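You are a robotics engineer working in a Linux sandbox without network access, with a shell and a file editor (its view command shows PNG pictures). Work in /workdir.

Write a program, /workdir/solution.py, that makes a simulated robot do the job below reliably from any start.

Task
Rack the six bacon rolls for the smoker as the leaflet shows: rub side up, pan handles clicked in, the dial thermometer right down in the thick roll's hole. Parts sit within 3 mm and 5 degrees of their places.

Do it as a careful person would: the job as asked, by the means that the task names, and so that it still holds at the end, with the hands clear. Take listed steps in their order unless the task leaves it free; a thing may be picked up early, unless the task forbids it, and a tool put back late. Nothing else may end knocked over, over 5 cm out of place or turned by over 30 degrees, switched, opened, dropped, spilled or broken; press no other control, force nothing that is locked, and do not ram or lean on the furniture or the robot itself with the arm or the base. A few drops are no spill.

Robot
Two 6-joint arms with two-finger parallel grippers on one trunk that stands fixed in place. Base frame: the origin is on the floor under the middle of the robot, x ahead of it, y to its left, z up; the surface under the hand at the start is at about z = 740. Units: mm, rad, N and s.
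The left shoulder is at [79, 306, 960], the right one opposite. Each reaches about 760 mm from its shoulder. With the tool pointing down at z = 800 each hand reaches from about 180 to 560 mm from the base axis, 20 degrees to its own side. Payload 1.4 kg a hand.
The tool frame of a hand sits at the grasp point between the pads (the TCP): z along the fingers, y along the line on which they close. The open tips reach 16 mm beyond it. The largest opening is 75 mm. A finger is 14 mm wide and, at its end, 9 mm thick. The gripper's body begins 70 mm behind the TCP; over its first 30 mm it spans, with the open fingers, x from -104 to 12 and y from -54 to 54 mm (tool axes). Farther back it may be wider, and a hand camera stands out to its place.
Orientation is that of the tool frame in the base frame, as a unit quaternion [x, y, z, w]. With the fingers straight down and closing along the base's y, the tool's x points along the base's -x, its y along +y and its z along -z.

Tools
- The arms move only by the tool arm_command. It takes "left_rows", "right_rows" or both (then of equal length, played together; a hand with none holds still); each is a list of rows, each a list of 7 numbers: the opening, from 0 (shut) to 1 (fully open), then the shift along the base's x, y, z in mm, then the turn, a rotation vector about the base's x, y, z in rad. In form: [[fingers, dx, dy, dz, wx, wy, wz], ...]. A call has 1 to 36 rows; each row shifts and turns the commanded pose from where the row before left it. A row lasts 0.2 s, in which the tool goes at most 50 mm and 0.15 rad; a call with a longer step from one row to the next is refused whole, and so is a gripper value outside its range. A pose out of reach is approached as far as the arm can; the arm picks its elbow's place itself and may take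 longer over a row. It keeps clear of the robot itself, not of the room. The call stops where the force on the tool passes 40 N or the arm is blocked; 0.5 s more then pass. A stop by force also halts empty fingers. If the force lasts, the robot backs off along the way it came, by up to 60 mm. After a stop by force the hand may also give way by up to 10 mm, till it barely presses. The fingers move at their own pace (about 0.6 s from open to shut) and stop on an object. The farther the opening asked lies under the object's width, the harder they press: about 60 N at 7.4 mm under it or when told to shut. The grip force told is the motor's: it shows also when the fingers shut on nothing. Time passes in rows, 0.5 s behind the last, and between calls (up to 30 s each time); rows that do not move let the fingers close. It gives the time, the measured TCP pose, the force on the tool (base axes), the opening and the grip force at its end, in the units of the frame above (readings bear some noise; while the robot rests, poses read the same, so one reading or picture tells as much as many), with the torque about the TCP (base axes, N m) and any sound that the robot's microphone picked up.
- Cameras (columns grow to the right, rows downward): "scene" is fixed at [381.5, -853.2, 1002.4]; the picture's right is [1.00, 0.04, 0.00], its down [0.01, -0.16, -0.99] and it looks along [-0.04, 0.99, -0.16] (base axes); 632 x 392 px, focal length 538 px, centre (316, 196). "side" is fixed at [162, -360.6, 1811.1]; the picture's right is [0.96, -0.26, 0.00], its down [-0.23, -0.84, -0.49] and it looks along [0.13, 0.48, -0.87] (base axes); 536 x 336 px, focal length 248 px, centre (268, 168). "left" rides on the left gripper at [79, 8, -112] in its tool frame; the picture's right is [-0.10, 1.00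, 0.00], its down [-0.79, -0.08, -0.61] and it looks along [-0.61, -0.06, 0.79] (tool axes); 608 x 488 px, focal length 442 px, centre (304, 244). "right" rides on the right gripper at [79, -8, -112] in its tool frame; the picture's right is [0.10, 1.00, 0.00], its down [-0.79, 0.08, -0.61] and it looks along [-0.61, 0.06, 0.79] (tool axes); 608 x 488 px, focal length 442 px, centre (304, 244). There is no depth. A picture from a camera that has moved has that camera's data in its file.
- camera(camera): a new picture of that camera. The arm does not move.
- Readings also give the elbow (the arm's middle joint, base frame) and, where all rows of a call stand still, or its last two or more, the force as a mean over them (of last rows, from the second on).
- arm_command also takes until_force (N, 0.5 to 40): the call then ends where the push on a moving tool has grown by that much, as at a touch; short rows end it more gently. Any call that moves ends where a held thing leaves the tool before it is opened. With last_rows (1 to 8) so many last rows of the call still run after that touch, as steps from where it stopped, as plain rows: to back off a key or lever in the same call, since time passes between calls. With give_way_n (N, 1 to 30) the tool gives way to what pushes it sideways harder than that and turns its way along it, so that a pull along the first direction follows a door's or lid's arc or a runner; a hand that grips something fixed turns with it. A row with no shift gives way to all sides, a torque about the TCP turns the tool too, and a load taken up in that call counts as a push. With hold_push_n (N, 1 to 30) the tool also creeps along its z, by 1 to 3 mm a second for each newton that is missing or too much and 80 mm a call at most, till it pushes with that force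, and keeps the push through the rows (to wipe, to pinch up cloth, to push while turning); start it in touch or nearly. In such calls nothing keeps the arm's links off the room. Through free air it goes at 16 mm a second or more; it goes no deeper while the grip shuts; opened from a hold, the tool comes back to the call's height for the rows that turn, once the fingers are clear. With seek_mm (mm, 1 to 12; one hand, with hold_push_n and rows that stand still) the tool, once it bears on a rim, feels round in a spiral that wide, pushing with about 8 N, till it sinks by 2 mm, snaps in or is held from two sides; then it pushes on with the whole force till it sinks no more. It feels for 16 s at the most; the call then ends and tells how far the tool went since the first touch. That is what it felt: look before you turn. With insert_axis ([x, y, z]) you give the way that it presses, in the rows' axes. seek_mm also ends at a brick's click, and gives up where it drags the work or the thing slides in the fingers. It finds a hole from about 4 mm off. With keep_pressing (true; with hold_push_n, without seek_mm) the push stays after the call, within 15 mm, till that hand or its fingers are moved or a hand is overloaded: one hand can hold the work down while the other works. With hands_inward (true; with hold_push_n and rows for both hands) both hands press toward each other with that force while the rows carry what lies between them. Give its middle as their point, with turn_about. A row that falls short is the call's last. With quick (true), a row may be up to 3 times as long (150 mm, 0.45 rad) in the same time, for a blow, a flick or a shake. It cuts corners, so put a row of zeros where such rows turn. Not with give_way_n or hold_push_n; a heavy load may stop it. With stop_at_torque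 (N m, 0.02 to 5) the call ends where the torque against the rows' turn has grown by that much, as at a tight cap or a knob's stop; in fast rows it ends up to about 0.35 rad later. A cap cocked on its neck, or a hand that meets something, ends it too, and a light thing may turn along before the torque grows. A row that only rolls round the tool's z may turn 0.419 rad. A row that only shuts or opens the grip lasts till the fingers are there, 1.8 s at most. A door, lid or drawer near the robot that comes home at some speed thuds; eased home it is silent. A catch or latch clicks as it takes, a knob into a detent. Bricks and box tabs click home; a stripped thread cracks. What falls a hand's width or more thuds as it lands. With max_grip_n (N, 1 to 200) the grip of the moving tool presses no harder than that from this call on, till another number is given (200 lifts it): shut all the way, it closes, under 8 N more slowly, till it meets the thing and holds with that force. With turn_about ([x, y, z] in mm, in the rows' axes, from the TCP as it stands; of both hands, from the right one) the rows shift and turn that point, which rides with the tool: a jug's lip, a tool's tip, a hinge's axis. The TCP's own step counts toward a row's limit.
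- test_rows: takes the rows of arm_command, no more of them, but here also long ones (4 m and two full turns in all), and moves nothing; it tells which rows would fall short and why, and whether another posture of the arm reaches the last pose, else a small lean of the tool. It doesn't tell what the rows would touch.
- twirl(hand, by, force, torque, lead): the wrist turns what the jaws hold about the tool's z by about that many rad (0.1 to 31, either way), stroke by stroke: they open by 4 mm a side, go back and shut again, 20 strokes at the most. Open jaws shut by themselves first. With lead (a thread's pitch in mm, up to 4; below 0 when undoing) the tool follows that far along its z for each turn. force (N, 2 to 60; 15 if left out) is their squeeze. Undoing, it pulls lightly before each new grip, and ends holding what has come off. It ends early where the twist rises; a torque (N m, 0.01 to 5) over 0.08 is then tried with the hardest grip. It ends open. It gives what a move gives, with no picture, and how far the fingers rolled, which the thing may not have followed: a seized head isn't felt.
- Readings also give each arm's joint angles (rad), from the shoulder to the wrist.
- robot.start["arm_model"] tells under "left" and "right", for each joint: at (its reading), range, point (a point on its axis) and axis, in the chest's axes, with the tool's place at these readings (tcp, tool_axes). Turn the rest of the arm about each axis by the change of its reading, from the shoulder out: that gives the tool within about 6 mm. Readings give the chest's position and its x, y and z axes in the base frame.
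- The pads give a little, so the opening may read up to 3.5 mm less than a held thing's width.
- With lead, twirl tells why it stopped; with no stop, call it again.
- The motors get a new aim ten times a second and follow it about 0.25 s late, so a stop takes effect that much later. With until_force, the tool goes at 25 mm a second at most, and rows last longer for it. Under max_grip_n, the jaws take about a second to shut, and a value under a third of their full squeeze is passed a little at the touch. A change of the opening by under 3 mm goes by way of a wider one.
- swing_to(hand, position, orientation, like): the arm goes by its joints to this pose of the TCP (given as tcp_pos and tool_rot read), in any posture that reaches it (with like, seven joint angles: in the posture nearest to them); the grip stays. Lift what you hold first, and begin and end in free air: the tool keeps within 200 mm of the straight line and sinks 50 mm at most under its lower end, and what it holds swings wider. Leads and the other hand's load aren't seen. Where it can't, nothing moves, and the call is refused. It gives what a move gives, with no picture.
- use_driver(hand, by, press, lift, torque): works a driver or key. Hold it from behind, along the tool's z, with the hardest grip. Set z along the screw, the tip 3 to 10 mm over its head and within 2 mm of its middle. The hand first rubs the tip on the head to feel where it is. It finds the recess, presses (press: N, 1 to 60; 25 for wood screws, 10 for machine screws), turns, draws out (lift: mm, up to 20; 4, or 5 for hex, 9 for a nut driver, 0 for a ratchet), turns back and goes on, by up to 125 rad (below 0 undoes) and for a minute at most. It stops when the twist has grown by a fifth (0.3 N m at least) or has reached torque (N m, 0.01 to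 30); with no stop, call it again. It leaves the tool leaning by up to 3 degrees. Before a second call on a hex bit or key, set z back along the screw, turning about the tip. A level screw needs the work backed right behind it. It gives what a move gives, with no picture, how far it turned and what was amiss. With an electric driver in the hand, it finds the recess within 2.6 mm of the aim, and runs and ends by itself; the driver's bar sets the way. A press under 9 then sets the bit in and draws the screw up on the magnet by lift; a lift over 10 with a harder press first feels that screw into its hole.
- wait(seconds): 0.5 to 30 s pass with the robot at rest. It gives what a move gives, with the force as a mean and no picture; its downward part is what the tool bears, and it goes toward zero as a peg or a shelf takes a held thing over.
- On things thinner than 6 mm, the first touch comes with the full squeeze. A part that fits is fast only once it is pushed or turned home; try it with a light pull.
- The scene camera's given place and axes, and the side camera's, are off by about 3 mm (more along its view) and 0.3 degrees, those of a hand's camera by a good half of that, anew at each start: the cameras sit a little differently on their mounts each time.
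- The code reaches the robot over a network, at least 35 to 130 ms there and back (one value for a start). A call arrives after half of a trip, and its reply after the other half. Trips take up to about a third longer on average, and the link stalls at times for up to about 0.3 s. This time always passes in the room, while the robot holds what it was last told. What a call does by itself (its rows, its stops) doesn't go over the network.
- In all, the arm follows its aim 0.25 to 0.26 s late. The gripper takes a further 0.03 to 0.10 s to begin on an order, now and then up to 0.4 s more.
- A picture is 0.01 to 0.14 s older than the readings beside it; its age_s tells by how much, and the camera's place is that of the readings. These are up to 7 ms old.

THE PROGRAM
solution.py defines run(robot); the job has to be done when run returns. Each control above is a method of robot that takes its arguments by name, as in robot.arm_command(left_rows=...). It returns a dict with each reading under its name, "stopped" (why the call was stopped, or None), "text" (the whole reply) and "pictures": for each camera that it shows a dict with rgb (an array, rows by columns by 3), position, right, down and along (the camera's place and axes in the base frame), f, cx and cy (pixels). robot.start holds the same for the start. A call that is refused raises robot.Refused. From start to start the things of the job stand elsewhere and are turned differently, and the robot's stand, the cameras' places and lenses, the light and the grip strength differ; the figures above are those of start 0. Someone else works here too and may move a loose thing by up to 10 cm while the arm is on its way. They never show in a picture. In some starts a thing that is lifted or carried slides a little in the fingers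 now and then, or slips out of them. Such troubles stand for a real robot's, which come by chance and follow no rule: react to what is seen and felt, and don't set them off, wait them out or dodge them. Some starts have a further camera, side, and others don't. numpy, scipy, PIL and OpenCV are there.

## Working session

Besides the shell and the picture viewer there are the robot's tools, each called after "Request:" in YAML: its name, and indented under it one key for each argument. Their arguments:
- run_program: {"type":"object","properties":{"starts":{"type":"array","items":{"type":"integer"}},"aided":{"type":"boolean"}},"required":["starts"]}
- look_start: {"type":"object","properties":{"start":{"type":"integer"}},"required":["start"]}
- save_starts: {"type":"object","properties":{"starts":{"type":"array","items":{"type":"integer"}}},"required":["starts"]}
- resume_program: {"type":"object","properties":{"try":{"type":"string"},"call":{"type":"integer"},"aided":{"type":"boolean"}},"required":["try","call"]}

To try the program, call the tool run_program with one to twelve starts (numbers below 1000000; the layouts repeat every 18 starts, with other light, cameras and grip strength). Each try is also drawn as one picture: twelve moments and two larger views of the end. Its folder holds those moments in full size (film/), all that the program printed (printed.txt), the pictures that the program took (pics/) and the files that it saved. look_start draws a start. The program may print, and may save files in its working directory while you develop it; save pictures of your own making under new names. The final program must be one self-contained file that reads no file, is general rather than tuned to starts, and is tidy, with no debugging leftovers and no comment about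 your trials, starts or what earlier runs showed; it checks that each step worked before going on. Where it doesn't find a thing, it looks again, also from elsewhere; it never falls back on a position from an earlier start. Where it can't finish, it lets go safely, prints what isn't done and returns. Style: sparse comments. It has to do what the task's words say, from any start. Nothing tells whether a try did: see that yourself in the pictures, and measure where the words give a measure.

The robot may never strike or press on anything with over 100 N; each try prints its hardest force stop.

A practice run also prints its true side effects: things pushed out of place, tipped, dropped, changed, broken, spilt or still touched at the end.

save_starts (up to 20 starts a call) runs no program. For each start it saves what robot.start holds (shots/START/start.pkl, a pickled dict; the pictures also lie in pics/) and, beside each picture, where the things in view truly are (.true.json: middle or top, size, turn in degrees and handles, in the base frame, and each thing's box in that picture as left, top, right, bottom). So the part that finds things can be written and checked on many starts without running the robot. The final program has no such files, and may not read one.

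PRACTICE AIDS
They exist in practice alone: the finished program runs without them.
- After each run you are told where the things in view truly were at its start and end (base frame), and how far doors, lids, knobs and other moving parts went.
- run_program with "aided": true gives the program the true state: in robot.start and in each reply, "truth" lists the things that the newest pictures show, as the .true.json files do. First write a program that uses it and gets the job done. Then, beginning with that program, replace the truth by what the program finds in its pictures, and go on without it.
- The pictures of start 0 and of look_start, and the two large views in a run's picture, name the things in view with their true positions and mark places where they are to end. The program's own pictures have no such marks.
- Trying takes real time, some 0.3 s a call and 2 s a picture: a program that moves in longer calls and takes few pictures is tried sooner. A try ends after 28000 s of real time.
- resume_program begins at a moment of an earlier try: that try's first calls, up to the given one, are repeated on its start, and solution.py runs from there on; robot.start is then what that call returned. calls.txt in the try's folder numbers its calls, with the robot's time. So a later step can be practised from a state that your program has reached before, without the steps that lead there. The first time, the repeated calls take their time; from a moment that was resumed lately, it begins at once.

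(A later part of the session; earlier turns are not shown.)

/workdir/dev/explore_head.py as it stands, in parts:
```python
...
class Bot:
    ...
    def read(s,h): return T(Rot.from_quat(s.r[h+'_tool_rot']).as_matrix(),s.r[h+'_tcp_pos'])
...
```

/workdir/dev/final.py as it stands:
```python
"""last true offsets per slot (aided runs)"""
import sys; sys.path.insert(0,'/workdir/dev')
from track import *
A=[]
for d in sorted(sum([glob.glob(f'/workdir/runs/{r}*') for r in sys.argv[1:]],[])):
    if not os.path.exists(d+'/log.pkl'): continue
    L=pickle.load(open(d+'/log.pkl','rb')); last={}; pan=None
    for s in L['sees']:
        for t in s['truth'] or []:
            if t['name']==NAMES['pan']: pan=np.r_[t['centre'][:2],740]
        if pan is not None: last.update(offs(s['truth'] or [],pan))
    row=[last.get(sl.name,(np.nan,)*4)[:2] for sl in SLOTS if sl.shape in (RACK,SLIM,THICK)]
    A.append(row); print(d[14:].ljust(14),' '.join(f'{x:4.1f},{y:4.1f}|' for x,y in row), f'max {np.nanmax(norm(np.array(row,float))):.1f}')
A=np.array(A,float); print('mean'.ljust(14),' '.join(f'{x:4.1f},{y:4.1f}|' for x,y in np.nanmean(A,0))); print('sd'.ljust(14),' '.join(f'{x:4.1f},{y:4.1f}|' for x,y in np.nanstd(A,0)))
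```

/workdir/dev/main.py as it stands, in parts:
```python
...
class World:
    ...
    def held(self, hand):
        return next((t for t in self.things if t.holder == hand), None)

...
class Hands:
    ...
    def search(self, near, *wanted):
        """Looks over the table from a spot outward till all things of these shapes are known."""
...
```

Request:
run_program:
  starts: [420,421,422,423,424,425,426,427,428,429,430,431]
  aided: true

```text
start 420: the program ran to its end; ended at 662 s after 411 calls; force stops 0; side effects: none; picture: runs/046_start420/film.png
truly, at the start (base frame, mm): blue drip pan middle [415.0, 92.0, 755.0], turned -90.0 degrees; wire cradle rack middle [319.0, -214.0, 763.0], turned -94.0 degrees; wire cradle rack middle [457.0, -223.0, 763.0], turned -94.0 degrees; slim bacon roll middle [330.0, 492.0, 768.0], turned -91.0 degrees; slim bacon roll middle [324.0, 410.0, 768.0], turned -96.0 degrees; slim bacon roll middle [323.0, 328.0, 768.0], turned -92.0 degrees; slim bacon roll middle [457.0, 322.0, 768.0], turned -95.0 degrees; slim bacon roll middle [463.0, 401.0, 768.0], turned -90.0 degrees; thick bacon roll middle [518.0, 523.0, 773.0], turned -4.0 degrees; dial meat thermometer middle [557.0, 310.0, 798.0], turned -93.0 degrees; red pan handle middle [558.0, -154.0, 795.0], turned -4.0 degrees; red pan handle middle [548.0, -304.0, 795.0], turned -4.0 degrees; white meat board middle [426.0, 406.0, 780.0], turned -93.0 degrees; rack board middle [417.0, -220.0, 758.0], turned -94.0 degrees
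truly, at the end (base frame, mm): blue drip pan middle [415.0, 92.0, 755.0], turned -90.0 degrees; wire cradle rack middle [353.0, 93.0, 757.0], turned -90.0 degrees; wire cradle rack middle [474.0, 93.0, 757.0], turned -90.0 degrees; slim bacon roll middle [354.0, 170.0, 776.0], turned -90.0 degrees; slim bacon roll middle [354.0, 15.0, 776.0], turned -90.0 degrees; slim bacon roll middle [475.0, 92.0, 776.0], turned -90.0 degrees; slim bacon roll middle [475.0, 15.0, 776.0], turned -90.0 degrees; slim bacon roll middle [476.0, 171.0, 776.0], turned -90.0 degrees; thick bacon roll middle [354.0, 91.0, 781.0], turned -91.0 degrees; dial meat thermometer middle [353.0, 92.0, 810.0], turned -53.0 degrees; red pan handle middle [415.0, 231.0, 789.0], turned 90.0 degrees; red pan handle middle [415.0, -47.0, 789.0], turned 90.0 degrees; white meat board middle [426.0, 406.0, 780.0], turned -93.0 degrees; rack board middle [417.0, -220.0, 758.0], turned -94.0 degrees
near left roll: the slim roll slipped out
thick roll: it is out of place
thick roll: it does not sit right
thick roll: it does not sit right

start 421: the program ran to its end; ended at 576 s after 336 calls; force stops 0; side effects: none; picture: runs/046_start421/film.png
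truly, at the start (base frame, mm): blue drip pan middle [365.0, -58.0, 755.0], turned -90.0 degrees; wire cradle rack middle [271.0, -401.0, 763.0], turned -90.0 degrees; wire cradle rack middle [409.0, -401.0, 763.0], turned -90.0 degrees; slim bacon roll middle [279.0, 406.0, 766.0], turned -179.0 degrees; slim bacon roll middle [262.0, 268.0, 768.0], turned -91.0 degrees; slim bacon roll middle [268.0, 186.0, 768.0], turned -87.0 degrees; slim bacon roll middle [402.0, 191.0, 768.0], turned -90.0 degrees; slim bacon roll middle [401.0, 270.0, 768.0], turned -85.0 degrees; thick bacon roll middle [401.0, 353.0, 773.0], turned -89.0 degrees; dial meat thermometer middle [502.0, 187.0, 798.0], turned -88.0 degrees; red pan handle middle [506.0, -327.0, 795.0], turned 0.0 degrees; red pan handle middle [505.0, -477.0, 795.0], turned 0.0 degrees; rack board middle [369.0, -401.0, 758.0], turned -90.0 degrees; white meat board middle [364.0, 272.0, 780.0], turned -88.0 degrees
truly, at the end (base frame, mm): blue drip pan middle [365.0, -58.0, 755.0], turned -90.0 degrees; wire cradle rack middle [304.0, -59.0, 757.0], turned 90.0 degrees; wire cradle rack middle [425.0, -59.0, 757.0], turned -90.0 degrees; slim bacon roll middle [304.0, 21.0, 776.0], turned -90.0 degrees; slim bacon roll middle [305.0, -136.0, 776.0], turned -90.0 degrees; slim bacon roll middle [425.0, -137.0, 776.0], turned -90.0 degrees; slim bacon roll middle [425.0, -58.0, 776.0], turned -90.0 degrees; slim bacon roll middle [426.0, 19.0, 776.0], turned -90.0 degrees; thick bacon roll middle [305.0, -59.0, 781.0], turned -90.0 degrees; dial meat thermometer middle [304.0, -59.0, 810.0], turned 152.0 degrees; red pan handle middle [365.0, 81.0, 789.0], turned -90.0 degrees; red pan handle middle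 [365.0, -197.0, 789.0], turned 90.0 degrees; rack board middle [369.0, -401.0, 758.0], turned -90.0 degrees; white meat board middle [364.0, 272.0, 780.0], turned -88.0 degrees
far rack: it is out of place

start 422: the program ran to its end; ended at 546 s after 321 calls; force stops 0; side effects: none; picture: runs/046_start422/film.png
truly, at the start (base frame, mm): blue drip pan middle [465.0, -8.0, 755.0], turned -90.0 degrees; wire cradle rack middle [367.0, -349.0, 763.0], turned -88.0 degrees; wire cradle rack middle [504.0, -344.0, 763.0], turned -88.0 degrees; slim bacon roll middle [349.0, 398.0, 768.0], turned -94.0 degrees; slim bacon roll middle [355.0, 301.0, 768.0], turned -93.0 degrees; slim bacon roll middle [358.0, 219.0, 768.0], turned -89.0 degrees; slim bacon roll middle [492.0, 218.0, 768.0], turned -92.0 degrees; slim bacon roll middle [494.0, 297.0, 768.0], turned -87.0 degrees; thick bacon roll middle [538.0, 448.0, 769.0], turned -31.0 degrees; dial meat thermometer middle [592.0, 210.0, 798.0], turned -90.0 degrees; red pan handle middle [598.0, -267.0, 795.0], turned 2.0 degrees; red pan handle middle [603.0, -416.0, 795.0], turned 2.0 degrees; white meat board middle [457.0, 300.0, 780.0], turned -90.0 degrees
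truly, at the end (base frame, mm): blue drip pan middle [465.0, -8.0, 755.0], turned -90.0 degrees; wire cradle rack middle [403.0, -8.0, 757.0], turned 90.0 degrees; wire cradle rack middle [525.0, -6.0, 757.0], turned 90.0 degrees; slim bacon roll middle [403.0, 70.0, 776.0], turned -90.0 degrees; slim bacon roll middle [404.0, -86.0, 776.0], turned -90.0 degrees; slim bacon roll middle [525.0, -8.0, 776.0], turned -91.0 degrees; slim bacon roll middle [525.0, -84.0, 776.0], turned -89.0 degrees; slim bacon roll middle [526.0, 71.0, 776.0], turned -90.0 degrees; thick bacon roll middle [405.0, -9.0, 781.0], turned -91.0 degrees; dial meat thermometer middle [404.0, -10.0, 810.0], turned -67.0 degrees; red pan handle middle [465.0, 131.0, 789.0], turned 90.0 degrees; red pan handle middle [465.0, -147.0, 789.0], turned 90.0 degrees; rack board middle [464.0, -346.0, 758.0], turned -88.0 degrees; white meat board middle [457.0, 300.0, 780.0], turned -90.0 degrees; smoker lid middle [61.0, 799.0, 872.0], turned to -0.0 degrees (shut 0.0, open 102.0)
truly, parts that move: smoker lid turns from 0 (shut) to 102 (open) degrees: -0 at the start, -0 to -0 on the way, -0 at the end
near rack: the rack slipped out

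start 423: the program ran to its end; ended at 561 s after 335 calls; force stops 0; side effects: none; picture: runs/046_start423/film.png
truly, at the start (base frame, mm): blue drip pan middle [465.0, -8.0, 755.0], turned -90.0 degrees; wire cradle rack middle [374.0, -340.0, 763.0], turned -93.0 degrees; wire cradle rack middle [511.0, -347.0, 763.0], turned -93.0 degrees; slim bacon roll middle [383.0, 428.0, 765.0], turned 124.0 degrees; slim bacon roll middle [378.0, 292.0, 768.0], turned -93.0 degrees; slim bacon roll middle [381.0, 210.0, 768.0], turned -89.0 degrees; slim bacon roll middle [515.0, 210.0, 768.0], turned -92.0 degrees; slim bacon roll middle [517.0, 289.0, 768.0], turned -87.0 degrees; thick bacon roll middle [520.0, 372.0, 773.0], turned -91.0 degrees; dial meat thermometer middle [615.0, 202.0, 798.0], turned -90.0 degrees; red pan handle middle [611.0, -277.0, 795.0], turned -3.0 degrees; red pan handle middle [604.0, -426.0, 795.0], turned -3.0 degrees; white meat board middle [480.0, 292.0, 780.0], turned -90.0 degrees; rack board middle [471.0, -345.0, 758.0], turned -93.0 degrees
truly, at the end (base frame, mm): blue drip pan middle [465.0, -8.0, 755.0], turned -90.0 degrees; wire cradle rack middle [404.0, -8.0, 757.0], turned 90.0 degrees; wire cradle rack middle [524.0, -8.0, 757.0], turned -90.0 degrees; slim bacon roll middle [404.0, 70.0, 776.0], turned -90.0 degrees; slim bacon roll middle [405.0, -85.0, 776.0], turned -90.0 degrees; slim bacon roll middle [525.0, -87.0, 776.0], turned -90.0 degrees; slim bacon roll middle [524.0, -9.0, 776.0], turned -90.0 degrees; slim bacon roll middle [525.0, 71.0, 776.0], turned -90.0 degrees; thick bacon roll middle [404.0, -9.0, 781.0], turned -90.0 degrees; dial meat thermometer middle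 [403.0, -8.0, 810.0], turned -46.0 degrees; red pan handle middle [465.0, 131.0, 789.0], turned 91.0 degrees; red pan handle middle [465.0, -147.0, 789.0], turned 90.0 degrees; rack board middle [471.0, -345.0, 758.0], turned -93.0 degrees; white meat board middle [480.0, 292.0, 780.0], turned -90.0 degrees; smoker lid middle [61.0, 799.0, 872.0], turned to -0.0 degrees (shut 0.0, open 102.0)
truly, parts that move: smoker lid turns from 0 (shut) to 102 (open) degrees: -0 at the start, -0 to -0 on the way, -0 at the end; brown takeout box right inner wall turns from 90 (shut) to 0 (open) degrees: 0 at the start, 0 to 0 on the way, 0 at the end; brown takeout box front wall turns from 90 (shut) to 0 (open) degrees: 0 at the start, 0 to 0 on the way, 0 at the end; brown takeout box right front ear turns from 90 (shut) to 0 (open) degrees: -0 at the start, -0 to -0 on the way, -0 at the end; brown takeout box left front ear turns from 90 (shut) to 0 (open) degrees: -0 at the start, -0 to -0 on the way, -0 at the end
far right roll: it does not sit right
far middle roll: the slim roll has moved

start 424: the program ran to its end; ended at 638 s after 341 calls; force stops 0; side effects: none; picture: runs/046_start424/film.png
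truly, at the start (base frame, mm): blue drip pan middle [365.0, 42.0, 755.0], turned -90.0 degrees; wire cradle rack middle [272.0, -282.0, 763.0], turned -87.0 degrees; wire cradle rack middle [410.0, -275.0, 763.0], turned -87.0 degrees; slim bacon roll middle [272.0, 446.0, 768.0], turned -91.0 degrees; slim bacon roll middle [266.0, 365.0, 768.0], turned -96.0 degrees; slim bacon roll middle [264.0, 283.0, 768.0], turned -92.0 degrees; slim bacon roll middle [397.0, 274.0, 768.0], turned -95.0 degrees; slim bacon roll middle [404.0, 353.0, 768.0], turned -90.0 degrees; thick bacon roll middle [441.0, 513.0, 763.0], turned -107.0 degrees; dial meat thermometer middle [497.0, 261.0, 798.0], turned -93.0 degrees; red pan handle middle [502.0, -196.0, 795.0], turned 3.0 degrees; red pan handle middle [509.0, -346.0, 795.0], turned 3.0 degrees; rack board middle [370.0, -277.0, 758.0], turned -87.0 degrees; white meat board middle [367.0, 358.0, 780.0], turned -93.0 degrees
truly, at the end (base frame, mm): blue drip pan middle [365.0, 42.0, 755.0], turned -90.0 degrees; wire cradle rack middle [306.0, 43.0, 757.0], turned 90.0 degrees; wire cradle rack middle [427.0, 43.0, 757.0], turned 90.0 degrees; slim bacon roll middle [304.0, 121.0, 776.0], turned -89.0 degrees; slim bacon roll middle [306.0, -35.0, 776.0], turned -90.0 degrees; slim bacon roll middle [426.0, 42.0, 776.0], turned -90.0 degrees; slim bacon roll middle [427.0, -35.0, 776.0], turned -90.0 degrees; slim bacon roll middle [426.0, 121.0, 776.0], turned -90.0 degrees; thick bacon roll middle [305.0, 43.0, 781.0], turned -91.0 degrees; dial meat thermometer middle [306.0, 42.0, 810.0], turned -109.0 degrees; red pan handle middle [365.0, 181.0, 789.0], turned 90.0 degrees; red pan handle middle [365.0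, -97.0, 789.0], turned -90.0 degrees; white meat board middle [367.0, 358.0, 780.0], turned -93.0 degrees; rack board middle [370.0, -277.0, 758.0], turned -87.0 degrees
truly, parts that move: smoker lid turns from 0 (shut) to 102 (open) degrees: -0 at the start, -0 to -0 on the way, -0 at the end
near rack: the rack is gone
near left roll: it does not sit right

start 425: the program ran to its end; ended at 788 s after 501 calls; force stops 0; side effects: none; picture: runs/046_start425/film.png
truly, at the start (base frame, mm): blue drip pan middle [515.0, 42.0, 755.0], turned -90.0 degrees; wire cradle rack middle [413.0, -287.0, 763.0], turned -89.0 degrees; wire cradle rack middle [550.0, -285.0, 763.0], turned -89.0 degrees; slim bacon roll middle [391.0, 451.0, 768.0], turned -63.0 degrees; slim bacon roll middle [425.0, 338.0, 768.0], turned -91.0 degrees; slim bacon roll middle [431.0, 256.0, 768.0], turned -87.0 degrees; slim bacon roll middle [565.0, 262.0, 768.0], turned -90.0 degrees; slim bacon roll middle [564.0, 341.0, 768.0], turned -85.0 degrees; thick bacon roll middle [582.0, 487.0, 770.0], turned -3.0 degrees; dial meat thermometer middle [665.0, 258.0, 798.0], turned -88.0 degrees; red pan handle middle [645.0, -208.0, 795.0], turned 1.0 degrees; red pan handle middle [648.0, -358.0, 795.0], turned 1.0 degrees; white meat board middle [527.0, 342.0, 780.0], turned -88.0 degrees; rack board middle [510.0, -285.0, 758.0], turned -89.0 degrees
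truly, at the end (base frame, mm): blue drip pan middle [515.0, 42.0, 755.0], turned -90.0 degrees; wire cradle rack middle [455.0, 40.0, 757.0], turned 90.0 degrees; wire cradle rack middle [576.0, 41.0, 757.0], turned -90.0 degrees; slim bacon roll middle [455.0, 119.0, 776.0], turned -90.0 degrees; slim bacon roll middle [455.0, -37.0, 776.0], turned -90.0 degrees; slim bacon roll middle [576.0, 41.0, 776.0], turned -90.0 degrees; slim bacon roll middle [577.0, -37.0, 776.0], turned -90.0 degrees; slim bacon roll middle [577.0, 119.0, 776.0], turned -91.0 degrees; thick bacon roll middle [454.0, 42.0, 781.0], turned -90.0 degrees; dial meat thermometer middle [453.0, 41.0, 810.0], turned 160.0 degrees; red pan handle middle [515.0, -97.0, 789.0], turned -90.0 degrees; red pan handle middle [515.0, 181.0, 789.0], turned 90.0 degrees; white meat board middle [527.0, 342.0, 780.0], turned -88.0 degrees; rack board middle [510.0, -285.0, 758.0], turned -89.0 degrees
truly, parts that move: brown takeout box right inner wall turns from 90 (shut) to 0 (open) degrees: 0 at the start, 0 to 0 on the way, 0 at the end; brown takeout box front wall turns from 90 (shut) to 0 (open) degrees: 0 at the start, 0 to 0 on the way, 0 at the end; brown takeout box right front ear turns from 90 (shut) to 0 (open) degrees: -0 at the start, -0 to -0 on the way, -0 at the end; brown takeout box left front ear turns from 90 (shut) to 0 (open) degrees: -0 at the start, -0 to -0 on the way, -0 at the end; brown takeout box left inner wall turns from 90 (shut) to 0 (open) degrees: 0 at the start, 0 to 0 on the way, 0 at the end
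far rack: it is out of place
far rack: it does not sit right
far right roll: it does not sit right
near right roll: it does not sit right
thick roll: the thick roll is gone

start 426: the program ran to its end; ended at 747 s after 414 calls; force stops 0; side effects: none; picture: runs/046_start426/film.png
truly, at the start (base frame, mm): blue drip pan middle [415.0, -8.0, 755.0], turned -90.0 degrees; wire cradle rack middle [334.0, -313.0, 763.0], turned -90.0 degrees; wire cradle rack middle [472.0, -312.0, 763.0], turned -90.0 degrees; slim bacon roll middle [347.0, 488.0, 760.0], turned -12.0 degrees; slim bacon roll middle [321.0, 313.0, 768.0], turned -91.0 degrees; slim bacon roll middle [327.0, 231.0, 768.0], turned -87.0 degrees; slim bacon roll middle [461.0, 236.0, 768.0], turned -90.0 degrees; slim bacon roll middle [460.0, 315.0, 768.0], turned -85.0 degrees; thick bacon roll middle [527.0, 493.0, 767.0], turned 83.0 degrees; dial meat thermometer middle [561.0, 232.0, 798.0], turned -88.0 degrees; red pan handle middle [568.0, -237.0, 795.0], turned 0.0 degrees; red pan handle middle [568.0, -387.0, 795.0], turned 0.0 degrees; rack board middle [432.0, -312.0, 758.0], turned -90.0 degrees; white meat board middle [423.0, 317.0, 780.0], turned -88.0 degrees
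truly, at the end (base frame, mm): blue drip pan middle [415.0, -8.0, 755.0], turned -90.0 degrees; wire cradle rack middle [355.0, -7.0, 757.0], turned -90.0 degrees; wire cradle rack middle [475.0, -7.0, 757.0], turned 90.0 degrees; slim bacon roll middle [355.0, 72.0, 776.0], turned -90.0 degrees; slim bacon roll middle [354.0, -85.0, 776.0], turned -90.0 degrees; slim bacon roll middle [476.0, -8.0, 776.0], turned -90.0 degrees; slim bacon roll middle [476.0, -85.0, 776.0], turned -90.0 degrees; slim bacon roll middle [475.0, 70.0, 776.0], turned -90.0 degrees; thick bacon roll middle [356.0, -8.0, 781.0], turned -90.0 degrees; dial meat thermometer middle [355.0, -7.0, 810.0], turned 152.0 degrees; red pan handle middle [415.0, 131.0, 789.0], turned 90.0 degrees; red pan handle middle [415.0, -147.0, 789.0], turned -90.0 degrees; rack board middle [432.0, -312.0, 758.0], turned -90.0 degrees; white meat board middle [423.0, 317.0, 780.0], turned -88.0 degrees
truly, parts that move: brown takeout box right inner wall turns from 90 (shut) to 0 (open) degrees: 0 at the start, 0 to 0 on the way, 0 at the end; brown takeout box right front ear turns from 90 (shut) to 0 (open) degrees: -0 at the start, -0 to -0 on the way, -0 at the end; brown takeout box right outer wall turns from 90 (shut) to 0 (open) degrees: 0 at the start, 0 to 0 on the way, 0 at the end; smoker lid turns from 0 (shut) to 102 (open) degrees: -0 at the start, -0 to -0 on the way, -0 at the end
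far right roll: it does not sit right
thick roll: it does not sit right
thick roll: it does not sit right

start 427: the program ran to its end; ended at 598 s after 344 calls; force stops 0; side effects: none; picture: runs/046_start427/film.png
truly, at the start (base frame, mm): blue drip pan middle [415.0, -58.0, 755.0], turned -90.0 degrees; wire cradle rack middle [323.0, -377.0, 763.0], turned -89.0 degrees; wire cradle rack middle [461.0, -375.0, 763.0], turned -89.0 degrees; slim bacon roll middle [345.0, 360.0, 768.0], turned -34.0 degrees; slim bacon roll middle [322.0, 266.0, 768.0], turned -94.0 degrees; slim bacon roll middle [324.0, 184.0, 768.0], turned -90.0 degrees; slim bacon roll middle [458.0, 183.0, 768.0], turned -93.0 degrees; slim bacon roll middle [461.0, 262.0, 768.0], turned -88.0 degrees; thick bacon roll middle [488.0, 369.0, 773.0], turned -101.0 degrees; dial meat thermometer middle [558.0, 174.0, 798.0], turned -91.0 degrees; red pan handle middle [556.0, -299.0, 795.0], turned 1.0 degrees; red pan handle middle [558.0, -449.0, 795.0], turned 1.0 degrees; white meat board middle [424.0, 265.0, 780.0], turned -91.0 degrees; rack board middle [421.0, -376.0, 758.0], turned -89.0 degrees
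truly, at the end (base frame, mm): blue drip pan middle [415.0, -58.0, 755.0], turned -90.0 degrees; wire cradle rack middle [353.0, -58.0, 757.0], turned -90.0 degrees; wire cradle rack middle [474.0, -58.0, 757.0], turned -90.0 degrees; slim bacon roll middle [355.0, 21.0, 776.0], turned -90.0 degrees; slim bacon roll middle [354.0, -135.0, 776.0], turned -90.0 degrees; slim bacon roll middle [476.0, -136.0, 776.0], turned -90.0 degrees; slim bacon roll middle [476.0, -57.0, 776.0], turned -90.0 degrees; slim bacon roll middle [475.0, 19.0, 776.0], turned -90.0 degrees; thick bacon roll middle [354.0, -58.0, 781.0], turned -91.0 degrees; dial meat thermometer middle [354.0, -57.0, 810.0], turned 150.0 degrees; red pan handle middle [415.0, 81.0, 789.0], turned 90.0 degrees; red pan handle middle [415.0, -197.0, 789.0], turned -90.0 degrees; rack board middle [421.0, -376.0, 758.0], turned -89.0 degrees; white meat board middle [424.0, 265.0, 780.0], turned -91.0 degrees; smoker lid middle [11.0, 749.0, 872.0], turned to -0.0 degrees (shut 0.0, open 102.0)
truly, parts that move: smoker lid turns from 0 (shut) to 102 (open) degrees: -0 at the start, -0 to -0 on the way, -0 at the end; brown takeout box right inner wall turns from 90 (shut) to 0 (open) degrees: 0 at the start, 0 to 0 on the way, 0 at the end; brown takeout box front wall turns from 90 (shut) to 0 (open) degrees: 0 at the start, 0 to 0 on the way, 0 at the end; brown takeout box left front ear turns from 90 (shut) to 0 (open) degrees: -0 at the start, -0 to -0 on the way, -0 at the end; brown takeout box left inner wall turns from 90 (shut) to 0 (open) degrees: 0 at the start, 0 to 0 on the way, 0 at the end; brown takeout box left outer wall turns from 90 (shut) to 0 (open) degrees: 0 at the start, 0 to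 0 on the way, 0 at the end
near rack: it is out of place
near right roll: it does not sit right

start 428: the program ran to its end; ended at 595 s after 338 calls; force stops 0; side effects: none; picture: runs/046_start428/film.png
truly, at the start (base frame, mm): blue drip pan middle [465.0, 42.0, 755.0], turned -90.0 degrees; wire cradle rack middle [372.0, -270.0, 763.0], turned -89.0 degrees; wire cradle rack middle [510.0, -266.0, 763.0], turned -89.0 degrees; slim bacon roll middle [341.0, 449.0, 768.0], turned 79.0 degrees; slim bacon roll middle [368.0, 363.0, 768.0], turned -95.0 degrees; slim bacon roll middle [368.0, 281.0, 768.0], turned -91.0 degrees; slim bacon roll middle [502.0, 276.0, 768.0], turned -94.0 degrees; slim bacon roll middle [507.0, 355.0, 768.0], turned -89.0 degrees; thick bacon roll middle [540.0, 522.0, 767.0], turned -57.0 degrees; dial meat thermometer middle [602.0, 265.0, 798.0], turned -92.0 degrees; red pan handle middle [604.0, -189.0, 795.0], turned 1.0 degrees; red pan handle middle [608.0, -339.0, 795.0], turned 1.0 degrees; rack board middle [470.0, -267.0, 758.0], turned -89.0 degrees; smoker lid middle [61.0, 849.0, 872.0], turned to -0.0 degrees (shut 0.0, open 102.0); white meat board middle [470.0, 359.0, 780.0], turned -92.0 degrees; smoker chimney cap middle [187.0, 966.0, 954.0], turned to 100.0 degrees (shut 0.0, open 100.0)
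truly, at the end (base frame, mm): blue drip pan middle [465.0, 42.0, 755.0], turned -90.0 degrees; wire cradle rack middle [405.0, 42.0, 757.0], turned -90.0 degrees; wire cradle rack middle [525.0, 42.0, 757.0], turned -90.0 degrees; slim bacon roll middle [405.0, 120.0, 776.0], turned -90.0 degrees; slim bacon roll middle [404.0, -37.0, 776.0], turned -90.0 degrees; slim bacon roll middle [526.0, 41.0, 776.0], turned -90.0 degrees; slim bacon roll middle [525.0, -35.0, 776.0], turned -89.0 degrees; slim bacon roll middle [526.0, 119.0, 776.0], turned -90.0 degrees; thick bacon roll middle [403.0, 42.0, 781.0], turned -91.0 degrees; dial meat thermometer middle [404.0, 42.0, 810.0], turned -63.0 degrees; red pan handle middle [465.0, -97.0, 789.0], turned 90.0 degrees; red pan handle middle [465.0, 181.0, 789.0], turned 90.0 degrees; white meat board middle [470.0, 359.0, 780.0], turned -92.0 degrees; rack board middle [470.0, -267.0, 758.0], turned -89.0 degrees
truly, parts that move: smoker lid turns from 0 (shut) to 102 (open) degrees: -0 at the start, -0 to -0 on the way, -0 at the end; smoker chimney cap turns from 0 (shut) to 100 (open) degrees: 100 at the start, 100 to 100 on the way, 100 at the end
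near right roll: the slim roll slipped out

start 429: the program ran to its end; ended at 696 s after 347 calls; force stops 0; side effects: none; picture: runs/046_start429/film.png
truly, at the start (base frame, mm): blue drip pan middle [415.0, -8.0, 755.0], turned -90.0 degrees; wire cradle rack middle [320.0, -324.0, 763.0], turned -91.0 degrees; wire cradle rack middle [458.0, -328.0, 763.0], turned -91.0 degrees; slim bacon roll middle [361.0, 416.0, 768.0], turned 19.0 degrees; slim bacon roll middle [316.0, 317.0, 768.0], turned -98.0 degrees; slim bacon roll middle [312.0, 235.0, 768.0], turned -94.0 degrees; slim bacon roll middle [446.0, 224.0, 768.0], turned -97.0 degrees; slim bacon roll middle [454.0, 302.0, 768.0], turned -92.0 degrees; thick bacon roll middle [502.0, 415.0, 773.0], turned 132.0 degrees; dial meat thermometer middle [552.0, 178.0, 765.0], turned 86.0 degrees; red pan handle middle [556.0, -255.0, 795.0], turned -1.0 degrees; red pan handle middle [552.0, -405.0, 795.0], turned -1.0 degrees; rack board middle [418.0, -327.0, 758.0], turned -91.0 degrees; white meat board middle [418.0, 308.0, 780.0], turned -95.0 degrees
truly, at the end (base frame, mm): blue drip pan middle [415.0, -8.0, 755.0], turned -90.0 degrees; wire cradle rack middle [354.0, -8.0, 757.0], turned 90.0 degrees; wire cradle rack middle [474.0, -7.0, 757.0], turned -90.0 degrees; slim bacon roll middle [355.0, 70.0, 776.0], turned -90.0 degrees; slim bacon roll middle [354.0, -85.0, 776.0], turned -90.0 degrees; slim bacon roll middle [475.0, -8.0, 776.0], turned -90.0 degrees; slim bacon roll middle [474.0, 71.0, 776.0], turned -89.0 degrees; slim bacon roll middle [474.0, -85.0, 776.0], turned -90.0 degrees; thick bacon roll middle [354.0, -9.0, 781.0], turned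 -90.0 degrees; dial meat thermometer middle [353.0, -8.0, 810.0], turned -42.0 degrees; red pan handle middle [415.0, 131.0, 789.0], turned 90.0 degrees; red pan handle middle [415.0, -147.0, 789.0], turned -90.0 degrees; rack board middle [418.0, -327.0, 758.0], turned -91.0 degrees; white meat board middle [418.0, 308.0, 780.0], turned -95.0 degrees
truly, parts that move: brown takeout box right front ear turns from 90 (shut) to 0 (open) degrees: -0 at the start, -0 to -0 on the way, -0 at the end; brown takeout box front wall turns from 90 (shut) to 0 (open) degrees: 0 at the start, 0 to 0 on the way, 0 at the end; brown takeout box left front ear turns from 90 (shut) to 0 (open) degrees: -0 at the start, -0 to -0 on the way, -0 at the end; brown takeout box left inner wall turns from 90 (shut) to 0 (open) degrees: 0 at the start, 0 to 0 on the way, 0 at the end
far right roll: the slim roll slipped out

start 430: the program ran to its end; ended at 814 s after 480 calls; force stops 0; side effects: none; picture: runs/046_start430/film.png
truly, at the start (base frame, mm): blue drip pan middle [515.0, 92.0, 755.0], turned -90.0 degrees; wire cradle rack middle [415.0, -264.0, 763.0], turned -89.0 degrees; wire cradle rack middle [553.0, -262.0, 763.0], turned -89.0 degrees; slim bacon roll middle [397.0, 522.0, 767.0], turned 160.0 degrees; slim bacon roll middle [413.0, 392.0, 768.0], turned -90.0 degrees; slim bacon roll middle [420.0, 311.0, 768.0], turned -86.0 degrees; slim bacon roll middle [554.0, 317.0, 768.0], turned -89.0 degrees; slim bacon roll middle [552.0, 396.0, 768.0], turned -84.0 degrees; thick bacon roll middle [619.0, 575.0, 767.0], turned -103.0 degrees; dial meat thermometer middle [654.0, 314.0, 798.0], turned -87.0 degrees; red pan handle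 middle [647.0, -185.0, 795.0], turned 1.0 degrees; red pan handle middle [650.0, -335.0, 795.0], turned 1.0 degrees; white meat board middle [515.0, 397.0, 780.0], turned -87.0 degrees; rack board middle [513.0, -262.0, 758.0], turned -89.0 degrees
truly, at the end (base frame, mm): blue drip pan middle [515.0, 92.0, 755.0], turned -90.0 degrees; wire cradle rack middle [456.0, 92.0, 757.0], turned -90.0 degrees; wire cradle rack middle [575.0, 93.0, 757.0], turned 90.0 degrees; slim bacon roll middle [455.0, 170.0, 776.0], turned -90.0 degrees; slim bacon roll middle [455.0, 15.0, 776.0], turned -90.0 degrees; slim bacon roll middle [575.0, 93.0, 776.0], turned -90.0 degrees; slim bacon roll middle [577.0, 15.0, 776.0], turned -90.0 degrees; slim bacon roll middle [575.0, 170.0, 776.0], turned -90.0 degrees; thick bacon roll middle [455.0, 91.0, 781.0], turned -90.0 degrees; dial meat thermometer middle [454.0, 90.0, 810.0], turned 167.0 degrees; red pan handle middle [515.0, -47.0, 789.0], turned 90.0 degrees; red pan handle middle [515.0, 231.0, 789.0], turned 90.0 degrees; white meat board middle [515.0, 397.0, 780.0], turned -87.0 degrees; rack board middle [513.0, -262.0, 758.0], turned -89.0 degrees
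far right roll: it does not sit right
thick roll: it does not sit right

start 431: the program ran to its end; ended at 513 s after 299 calls; force stops 0; side effects: none; picture: runs/046_start431/film.png
truly, at the start (base frame, mm): blue drip pan middle [415.0, -8.0, 755.0], turned -90.0 degrees; wire cradle rack middle [329.0, -322.0, 763.0], turned -87.0 degrees; wire cradle rack middle [467.0, -315.0, 763.0], turned -87.0 degrees; slim bacon roll middle [359.0, 409.0, 768.0], turned -6.0 degrees; slim bacon roll middle [315.0, 304.0, 768.0], turned -98.0 degrees; slim bacon roll middle [311.0, 222.0, 768.0], turned -94.0 degrees; slim bacon roll middle [445.0, 211.0, 768.0], turned -97.0 degrees; slim bacon roll middle [453.0, 290.0, 768.0], turned -92.0 degrees; thick bacon roll middle [507.0, 400.0, 773.0], turned -166.0 degrees; dial meat thermometer middle [544.0, 195.0, 798.0], turned -95.0 degrees; red pan handle middle [560.0, -236.0, 795.0], turned 3.0 degrees; red pan handle middle [566.0, -386.0, 795.0], turned 3.0 degrees; white meat board middle [417.0, 296.0, 780.0], turned -95.0 degrees; rack board middle [427.0, -317.0, 758.0], turned -87.0 degrees
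truly, at the end (base frame, mm): blue drip pan middle [415.0, -8.0, 755.0], turned -90.0 degrees; wire cradle rack middle [355.0, -7.0, 757.0], turned -90.0 degrees; wire cradle rack middle [475.0, -8.0, 757.0], turned -90.0 degrees; slim bacon roll middle [355.0, 72.0, 776.0], turned -90.0 degrees; slim bacon roll middle [354.0, -84.0, 776.0], turned -90.0 degrees; slim bacon roll middle [475.0, -9.0, 776.0], turned -90.0 degrees; slim bacon roll middle [474.0, -86.0, 776.0], turned -90.0 degrees; slim bacon roll middle [474.0, 70.0, 776.0], turned -90.0 degrees; thick bacon roll middle [355.0, -8.0, 781.0], turned -90.0 degrees; dial meat thermometer middle [354.0, -7.0, 810.0], turned 145.0 degrees; red pan handle middle [415.0, 131.0, 789.0], turned 90.0 degrees; red pan handle middle [415.0, -147.0, 789.0], turned 89.0 degrees; white meat board middle [417.0, 296.0, 780.0], turned -95.0 degrees; rack board middle [427.0, -317.0, 758.0], turned -87.0 degrees
near left roll: the slim roll slipped out
```

```bash
cd /workdir && python dev/final.py 046; for d in runs/046_*; do awk -v d=${d: -3} '/^PUT/{p=$2" "$3" "$(NF-2)" "$(NF-1)" "$NF; z=$0; sub(/.*z=/,"",z); sub(/ intool.*/,"",z)} /^MISHAP/{m=$0} /=> off/{ if (m!="") print d,p,z,$0,m; m=""}' $d/notes.txt; done | cut -c1-190
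```

```text
046_start420   -1.4, 1.0| -1.6, 1.0| -0.4, 1.0| -0.4, 0.0|  0.6, 1.0| -0.6, 1.0| -0.6, 0.0| -0.6,-1.0| max 1.9
046_start421   -0.4,-1.0| -0.6,-1.0| -0.4,-1.0| -0.4, 0.0|  0.6,-1.0|  0.4, 0.0| -0.6, 1.0|  0.4,-1.0| max 1.2
046_start422   -0.4, 2.0| -1.6, 0.0| -0.4, 2.0| -0.4, 0.0|  0.6, 1.0| -0.6, 0.0| -1.6, 0.0|  0.4,-1.0| max 2.0
046_start423   -1.4, 0.0| -0.6, 0.0| -0.4,-1.0| -1.4,-1.0| -0.4, 1.0|  0.4, 1.0| -0.6, 0.0| -0.6,-1.0| max 1.7
046_start424    1.6, 1.0|  1.4, 1.0|  1.6, 1.0|  0.6, 0.0|  0.6, 1.0|  1.4, 1.0| -0.6, 1.0|  0.4, 1.0| max 1.9
046_start425    0.6,-1.0|  0.4,-2.0|  1.6,-1.0|  0.6,-1.0|  1.6,-1.0|  0.4,-1.0|  0.4,-1.0| -0.6, 0.0| max 2.0
046_start426   -0.4, 1.0|  0.4, 1.0|  0.6, 1.0|  0.6, 0.0| -0.4, 0.0| -0.6, 1.0|  0.4, 2.0|  1.4, 0.0| max 2.0
046_start427   -1.4, 0.0| -1.6, 0.0|  0.6, 0.0|  0.6, 1.0| -0.4,-1.0| -0.6, 1.0|  0.4, 1.0| -0.6, 0.0| max 1.6
046_start428   -0.4, 0.0|  0.4, 0.0| -0.4, 1.0|  0.6,-1.0|  0.6,-1.0| -0.6,-1.0|  0.4, 0.0| -1.6, 0.0| max 1.6
046_start429   -1.4, 1.0| -0.6, 0.0| -1.4, 1.0| -0.4, 0.0| -1.4, 1.0| -0.6, 1.0|  0.4, 0.0| -0.6,-1.0| max 1.7
046_start430   -0.4, 1.0|  1.4, 0.0|  1.6, 1.0| -0.4, 1.0| -0.4, 0.0|  0.4, 1.0|  0.4, 0.0|  0.4,-1.0| max 1.9
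046_start431   -0.4, 0.0|  0.4, 1.0| -1.4, 0.0| -0.4,-1.0| -1.4, 0.0| -0.6, 2.0|  0.4, 2.0|  0.4, 0.0| max 2.1
mean           -0.5, 0.4| -0.2, 0.1|  0.1, 0.4| -0.1,-0.2|  0.0, 0.1| -0.1, 0.6| -0.1, 0.5| -0.1,-0.4|
sd              0.9, 0.9|  1.0, 0.9|  1.0, 1.0|  0.6, 0.7|  0.9, 0.9|  0.6, 0.9|  0.6, 0.9|  0.8, 0.6|
420 slim2 w=36.3 0.3 -1.8 11.2] [0.0, 0.0, -1.0]   => off [-23.7 323.4  23.6  -0.5   0.1  -0.7] MISHAP the slim roll slipped out
420 thick w=53.7 0.9 0.6 11.3] [0.13, 0.0, -0.99]   => off [ 1.7 -0.7  0.3  0.2 -0.3 -0.4] MISHAP it does not sit right
420 thick w=53.7 0. -0.1 10.6] [0.37, -0.03, -0.93]   => off [ 0.4 -0.9  0.4 -0.2 -0.5 -0.4] MISHAP it does not sit right
422 rack1 w=56.7 0.9 -0.2 19.7] [-0.0, -0.0, -1.0]   => off [ 1.4  1.3  0.2 -0.  -0.3  0.1] MISHAP the rack slipped out
423 slim4 w=41.8 [0.6 0.6 9.9] [0.13, 0.12, -0.98]   => off [-0.  -0.4  0.5 -0.5  0.4 -0.3] MISHAP it does not sit right
423 slim1 w=42.1 0.2 11. ] [0.5, -0.01, -0.87]   => off [-0.9 -0.6  0.3  0.3 -0.1  0.1] MISHAP the slim roll has moved
424 rack1 w=56.8 0.3 20. ] [-0.0, 0.0, -1.0]   => off [-1.3 -0.2  0.3 -0.2 -0.2 -0. ] MISHAP the rack is gone
424 slim2 w=41.6 [-0.5 0.6 9.7] [-0.0, 0.14, -0.99]   => off [-0.4  0.9  0.5  0.7  0.2  0.4] MISHAP it does not sit right
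425 rack0 w=57.0 8. -0.7 20.8] [0.0, -0.65, -0.76]   => off [ 0.7  0.3  0.  -0.1  0.  -0.2] MISHAP it does not sit right
425 slim0 w=41.6 0.6 -0.5 10.7] [0.5, 0.1, -0.86]   => off [-2.9 -0.5  3.2  0.4  0.3  0.6] MISHAP it does not sit right
425 slim3 w=42.3 0.1 9. ] [0.13, 0.13, -0.98]   => off [ 0.8  0.   0.3 -0.4 -0.1  0.2] MISHAP it does not sit right
425 thick w=53.7 1.1 -1.6 11.7] [0.61, 0.01, -0.79]   => off [-0.1  1.3  0.2  0.6 -0.8  0.3] MISHAP the thick roll is gone
426 slim2 w=41.6 [-0.3 0.6 11.1] [0.0, 0.12, -0.99]   => off [ 0.6  0.1  0.4 -0.1  0.4 -0.1] MISHAP it does not sit right
426 thick w=54.1 0.5 0.5 10.3] [0.0, 0.0, -1.0]   => off [-0.8 -0.2  3.6 -0.3  0.2  0.1] MISHAP it does not sit right
426 thick w=53.8 [-0.9 0.7 11.1] [-0.0, 0.0, -1.0]   => off [ 0.9 -0.1  0.5 -0.1 -0.2 -0.2] MISHAP it does not sit right
427 slim2 w=41.4 [-0.7 -0.6 10.5] [-0.0, -0.13, -0.99]   => off [ 0.4  0.4  0.4 -0.3 -0.1  0.3] MISHAP it does not sit right
428 slim2 w=42.3 0.1 0.4 10.1] [0.12, -0.0, -0.99]   => off [ 18.9 293.5  59.5  -0.    1.1  -3.3] MISHAP the slim roll slipped out
429 slim0 w=41.7 0.2 0.1 10.6] [0.38, -0.13, -0.92]   => off [-1.8  0.4  0.1 -0.2  0.4 -0.4] MISHAP the slim roll slipped out
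430 slim0 w=41.8 [-1.5 0.9 10.9] [0.5, 0.1, -0.86]   => off [ 0.4  0.6  0.4  0.5  0.1 -0.2] MISHAP it does not sit right
430 thick w=53.7 [-0.4 0.8 10.3] [-0.01, 0.0, -1.0]   => off [ 0.3 -0.4  0.4  0.1 -0.2 -0.2] MISHAP it does not sit right
431 slim2 w=42.1 0.2 -0.8 11.1] [0.39, 0.02, -0.92]   => off [ 0.8  0.9  0.3 -0.5 -0.  -0.1] MISHAP the slim roll slipped out
```

```bash
cd /workdir && n=$(grep -n "WORK_ON thick" runs/046_start420/notes.txt | head -1 | cut -d: -f1); tail -n +$n runs/046_start420/notes.txt | sed -E 's/(pan|slim[0-9]|rack[0-9B]|meatB|handle[01])(!!)? [0-9.]+\/[0-9.]+\**( \([^)]*\))?,? ?//g' | head -75 | cut -c1-150
```

```text
WORK_ON thick roll
PICK thick left w=55 at [525.3 525.8 771.8] z=[-0.0, 0.27, -0.96] y=[-1.0, 0.07, 0.02]
 #211 l 0.1s thick 0.88/0.8
 #213 l 0.1s thick 0.88/0.9
 #215 l 0.1s thick 0.87/1.0
 #219 l 0.1s thick 0.87/1.0 (-0.3,0.8,-0.4;0,2)
PUT thick w=53.1 final=True at [357.1  95.6 781.2] z=[0.26, -0.01, -0.96] intool [ 1.7 -0.4 11.7]
 #221 l 0.5s thick 0.87/1.0 (-1.4,0.4,2.2;1,-1), 
     m#222 [-1.   0.4 11.2  0.2  0.1  0.1] F [-0.6, -0.1, -1.0]
 #223 l 0.4s thick 0.86/1.0 (-1.5,0.8,2.4;1,-1), 
     m#224 [-0.   0.5  3.3  0.  -0.1 -0.3] F [0.3, -1.2, -1.4]
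 #225 l 0.4s thick 0.87/1.0 (-2.1,0.2,2.7;1,-1), 
 #228 l 0.6s thick 0.92/0.8 (-1.4,0.3,3.3;0,0), 
  => off [ 1.4 -0.3  0.4  0.  -0.3 -0.5]
INSPECT thick roll
 #230 l 0.7s thick 0.87/0.7, 
 #233 r 0.7s thick 0.85/1.0, ther 0.95/0.7, 
 #235 r 0.5s thick 0.85/1.0, 
 #237 r 0.6s thick 0.90/1.0, 
WORK_ON thick roll
PICK thick left w=55 at [359.9  95.5 781.8] z=[0.0, 0.0, -1.0] y=[0.02, 1.0, 0.0]
 #240 l 0.5s thick 0.89/0.9, 
 #243 l 0.4s thick 0.92/0.9, 
 #245 l 0.3s thick 0.88/1.0
 #248 l 0.4s thick 0.92/1.0 (0.4,1.0,1.3;0,1)
PUT thick w=54.1 final=True at [358.2  95.6 781.3] z=[0.01, -0.01, -1.0] intool [ 0.8 -0.3 10.2]
 #250 l 0.4s thick 0.93/1.0 (0.2,0.6,1.4;1,-0)
     m#251 [-0.5  0.2 12.8  0.  -0.4 -0.3] F [0.7, 0.4, -1.8]
     m#252 [-0.8  0.2  9.9  0.1  0.1  0.2] F [-0.6, 1.0, -1.8]
 #253 l 0.4s thick 0.92/1.0 (0.5,0.6,1.2;0,0)
     m#254 [-0.1 -0.   4.  -0.1 -0.2  0.2] F [0.1, 0.0, -1.6]
 #255 l 0.5s thick 0.92/1.0 (0.2,0.2,1.3;0,-1)
 #258 l 0.8s thick 0.90/0.9 (-0.9,0.2,3.6;-0,0), 
  => off [-0.8 -0.2  3.6  0.2 -0.1 -0.3]
 #260 l 0.6s thick 0.89/1.0 (-1.0,0.0,3.6;-0,0), 
 #262 l 0.8s thick 0.80/1.0 (-0.1,0.2,2.3;-0,0), 
MISHAP it does not sit right
BACK_OFF 
WORK_ON thick roll
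PICK thick right w=55 at [358.1  95.  783.6] z=[0.12, 0.0, -0.99] y=[0.01, 1.0, 0.0]
 #265 r 0.6s thick 0.92/0.9 (-0.1,0.1,2.1;-0,0), 
 #269 r 0.7s thick 0.92/1.0 (-0.1,0.1,2.0;-0,0), 
 #271 r 0.4s thick 0.90/1.0 (-0.1,0.1,1.8;-0,0), 
 #275 r 0.4s thick 0.91/1.0 (0.5,0.6,3.0;-0,0)
PUT thick w=53.7 final=True at [358.4  95.5 781.3] z=[0.13, 0.0, -0.99] intool [ 0.9  0.6 11.3]
 #277 r 0.4s thick 0.91/1.0 (0.3,0.2,2.5;-0,0)
     m#278 [ 0.7 -0.2 10.8 -0.   0.2  0.1] F [0.1, 0.7, -1.7]
 #279 r 0.5s thick 0.92/1.0 (-0.8,0.5,2.0;0,0)
     m#280 [-0.4 -0.6  2.2 -0.1 -0.1  0.2] F [1.1, 2.1, -0.7]
     m#281 [ 0.  -1.1  2.2 -0.1  0.1  0.1] F [0.8, 1.4, -1.9]
     m#282 [ 0.9  0.9  4.4  0.2 -0.1  0.1] F [-0.8, -1.7, -1.4]
     m#283 [-0.1 -0.4  2.9 -0.   0.   0.1] F [0.1, 0.6, -1.2]
 #284 r 0.6s thick 0.90/1.0 (-1.4,1.3,2.8;0,0)
     m#285 [ 0.7  0.7  4.4  0.1 -0.1 -0.2] F [-0.9, -1.6, -1.9]
     m#286 [-0.   0.9  3.2 -0.   0.  -0.2] F [0.0, -1.0, -1.3]
     m#287 [-0.1 -0.   2.7 -0.   0.  -0.2] F [0.6, 0.7, -2.2]
 #288 r 0.4s thick 0.91/1.0 (-0.7,1.4,2.7;-0,0)
 #291 r 0.6s thick 0.93/0.9 (-0.4,0.7,2.4;-0,0), 
  => off [ 1.7 -0.7  0.3  0.2 -0.3 -0.4]
 #293 r 0.8s thick 0.92/1.0, 
 #295 r 0.7s thick 0.82/1.0, 
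MISHAP it does not sit right
BACK_OFF 
WORK_ON thick roll
PICK thick left w=55 at [360.7  95.1 781.7] z=[0.38, 0.0, -0.93] y=[0.01, 1.0, 0.01]
 #298 l 0.8s thick 0.89/0.9, 
 #301 l 0.6s thick 0.84/1.0, 
 #303 l 1.0s thick 0.80/1.0**
 #308 l 0.5s thick 0.81/1.0 (0.1,-0.4,0.9;-0,1), 
PUT thick w=53.7 final=True at [359.1  95.8 781.4] z=[0.37, -0.03, -0.93] intool [ 0.  -0.1 10.6]
 #310 l 0.4s thick 0.81/1.0 (0.7,0.2,0.8;1,-2), 
     m#311 [-0.9  0.9 11.  -0.1  0.1 -0. ] F [-0.3, 0.7, -1.2]
 #312 l 0.9s thick 0.80/1.0** (-0.3,-0.0,0.9;1,-2)
     m#313 [ 0.5  0.3  2.3 -0.1  0.1 -0. ] F [0.4, 0.2, -1.5]
 #314 l 0.8s thick 0.79/1.0** (0.3,0.3,0.7;1,-2)
```

```bash
cd /workdir && python - <<'E'
import re,glob,numpy as np
for name in ('thick','slim'):
  rows=[]
  for f in sorted(glob.glob('runs/04[36]_*/notes.txt')):
    L=open(f).read().split('\n'); held=None; v=[]
    for l in L:
        if l.startswith('PUT '): held=l.split()[1] if 'final=True' in l else None
        if '=> off' in l: held=None
        if held and held.startswith(name):
            m=re.search(held+r' [\d./*]+ \(([-\d.]+),([-\d.]+),([-\d.]+);',l)
            if m: v.append([float(x) for x in m.groups()])
    if v: rows.append(np.mean(v,0))
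  rows=np.array(rows); print(name,rows.mean(0).round(2),rows.std(0).round(2),rows[:,2].round(1))
import collections
z=[]
for f in sorted(glob.glob('runs/04[36]_*/notes.txt')):
    for l in open(f):
        if l.startswith('PUT '): held=l.split()[1][:4] if 'final=True' in l else None
        if '=> off' in l and held in('slim','thic','rack'):
            v=[float(x) for x in re.findall(r'-?\d+\.\d*',l)]
            if abs(v[2])>1.2 and abs(v[1])<20: print(f[5:17],held,v)
E
```

```text
thick [-0.2   0.3   1.23] [0.68 0.31 0.56] [1.  2.1 2.7 0.8 0.9 1.2 0.6 1.  0.8 2.  1.6 1.5 2.1 0.4 1.5 1.3 0.3 1.1
 1.5 1.4 0.8 1.1 0.8 1.3]
slim [-0.07  0.11  0.68] [0.24 0.17 0.22] [0.8 0.6 0.8 0.8 0.5 1.2 0.6 0.5 0.5 0.7 0.9 0.3 1.  0.4 0.7 0.7 0.8 0.7
 0.3 0.9 0.9 0.7 0.5 0.4]
043_start406 slim [-0.7, -0.2, 3.6, -0.4, 0.8, -0.2]
043_start407 rack [0.9, -0.7, 49.0, 0.5, -0.2, -0.1]
043_start411 rack [2.1, -2.5, 4.3, 0.2, -2.9, -0.1]
043_start411 rack [2.3, 1.3, 3.9, 0.2, -2.6, 0.1]
046_start420 thic [-0.8, -0.2, 3.6, 0.2, -0.1, -0.3]
046_start425 slim [-2.9, -0.5, 3.2, 0.4, 0.3, 0.6]
046_start425 slim [-2.2, 0.2, 3.6, -0.6, -0.2, -0.2]
046_start426 thic [-0.8, -0.2, 3.6, -0.3, 0.2, 0.1]
```

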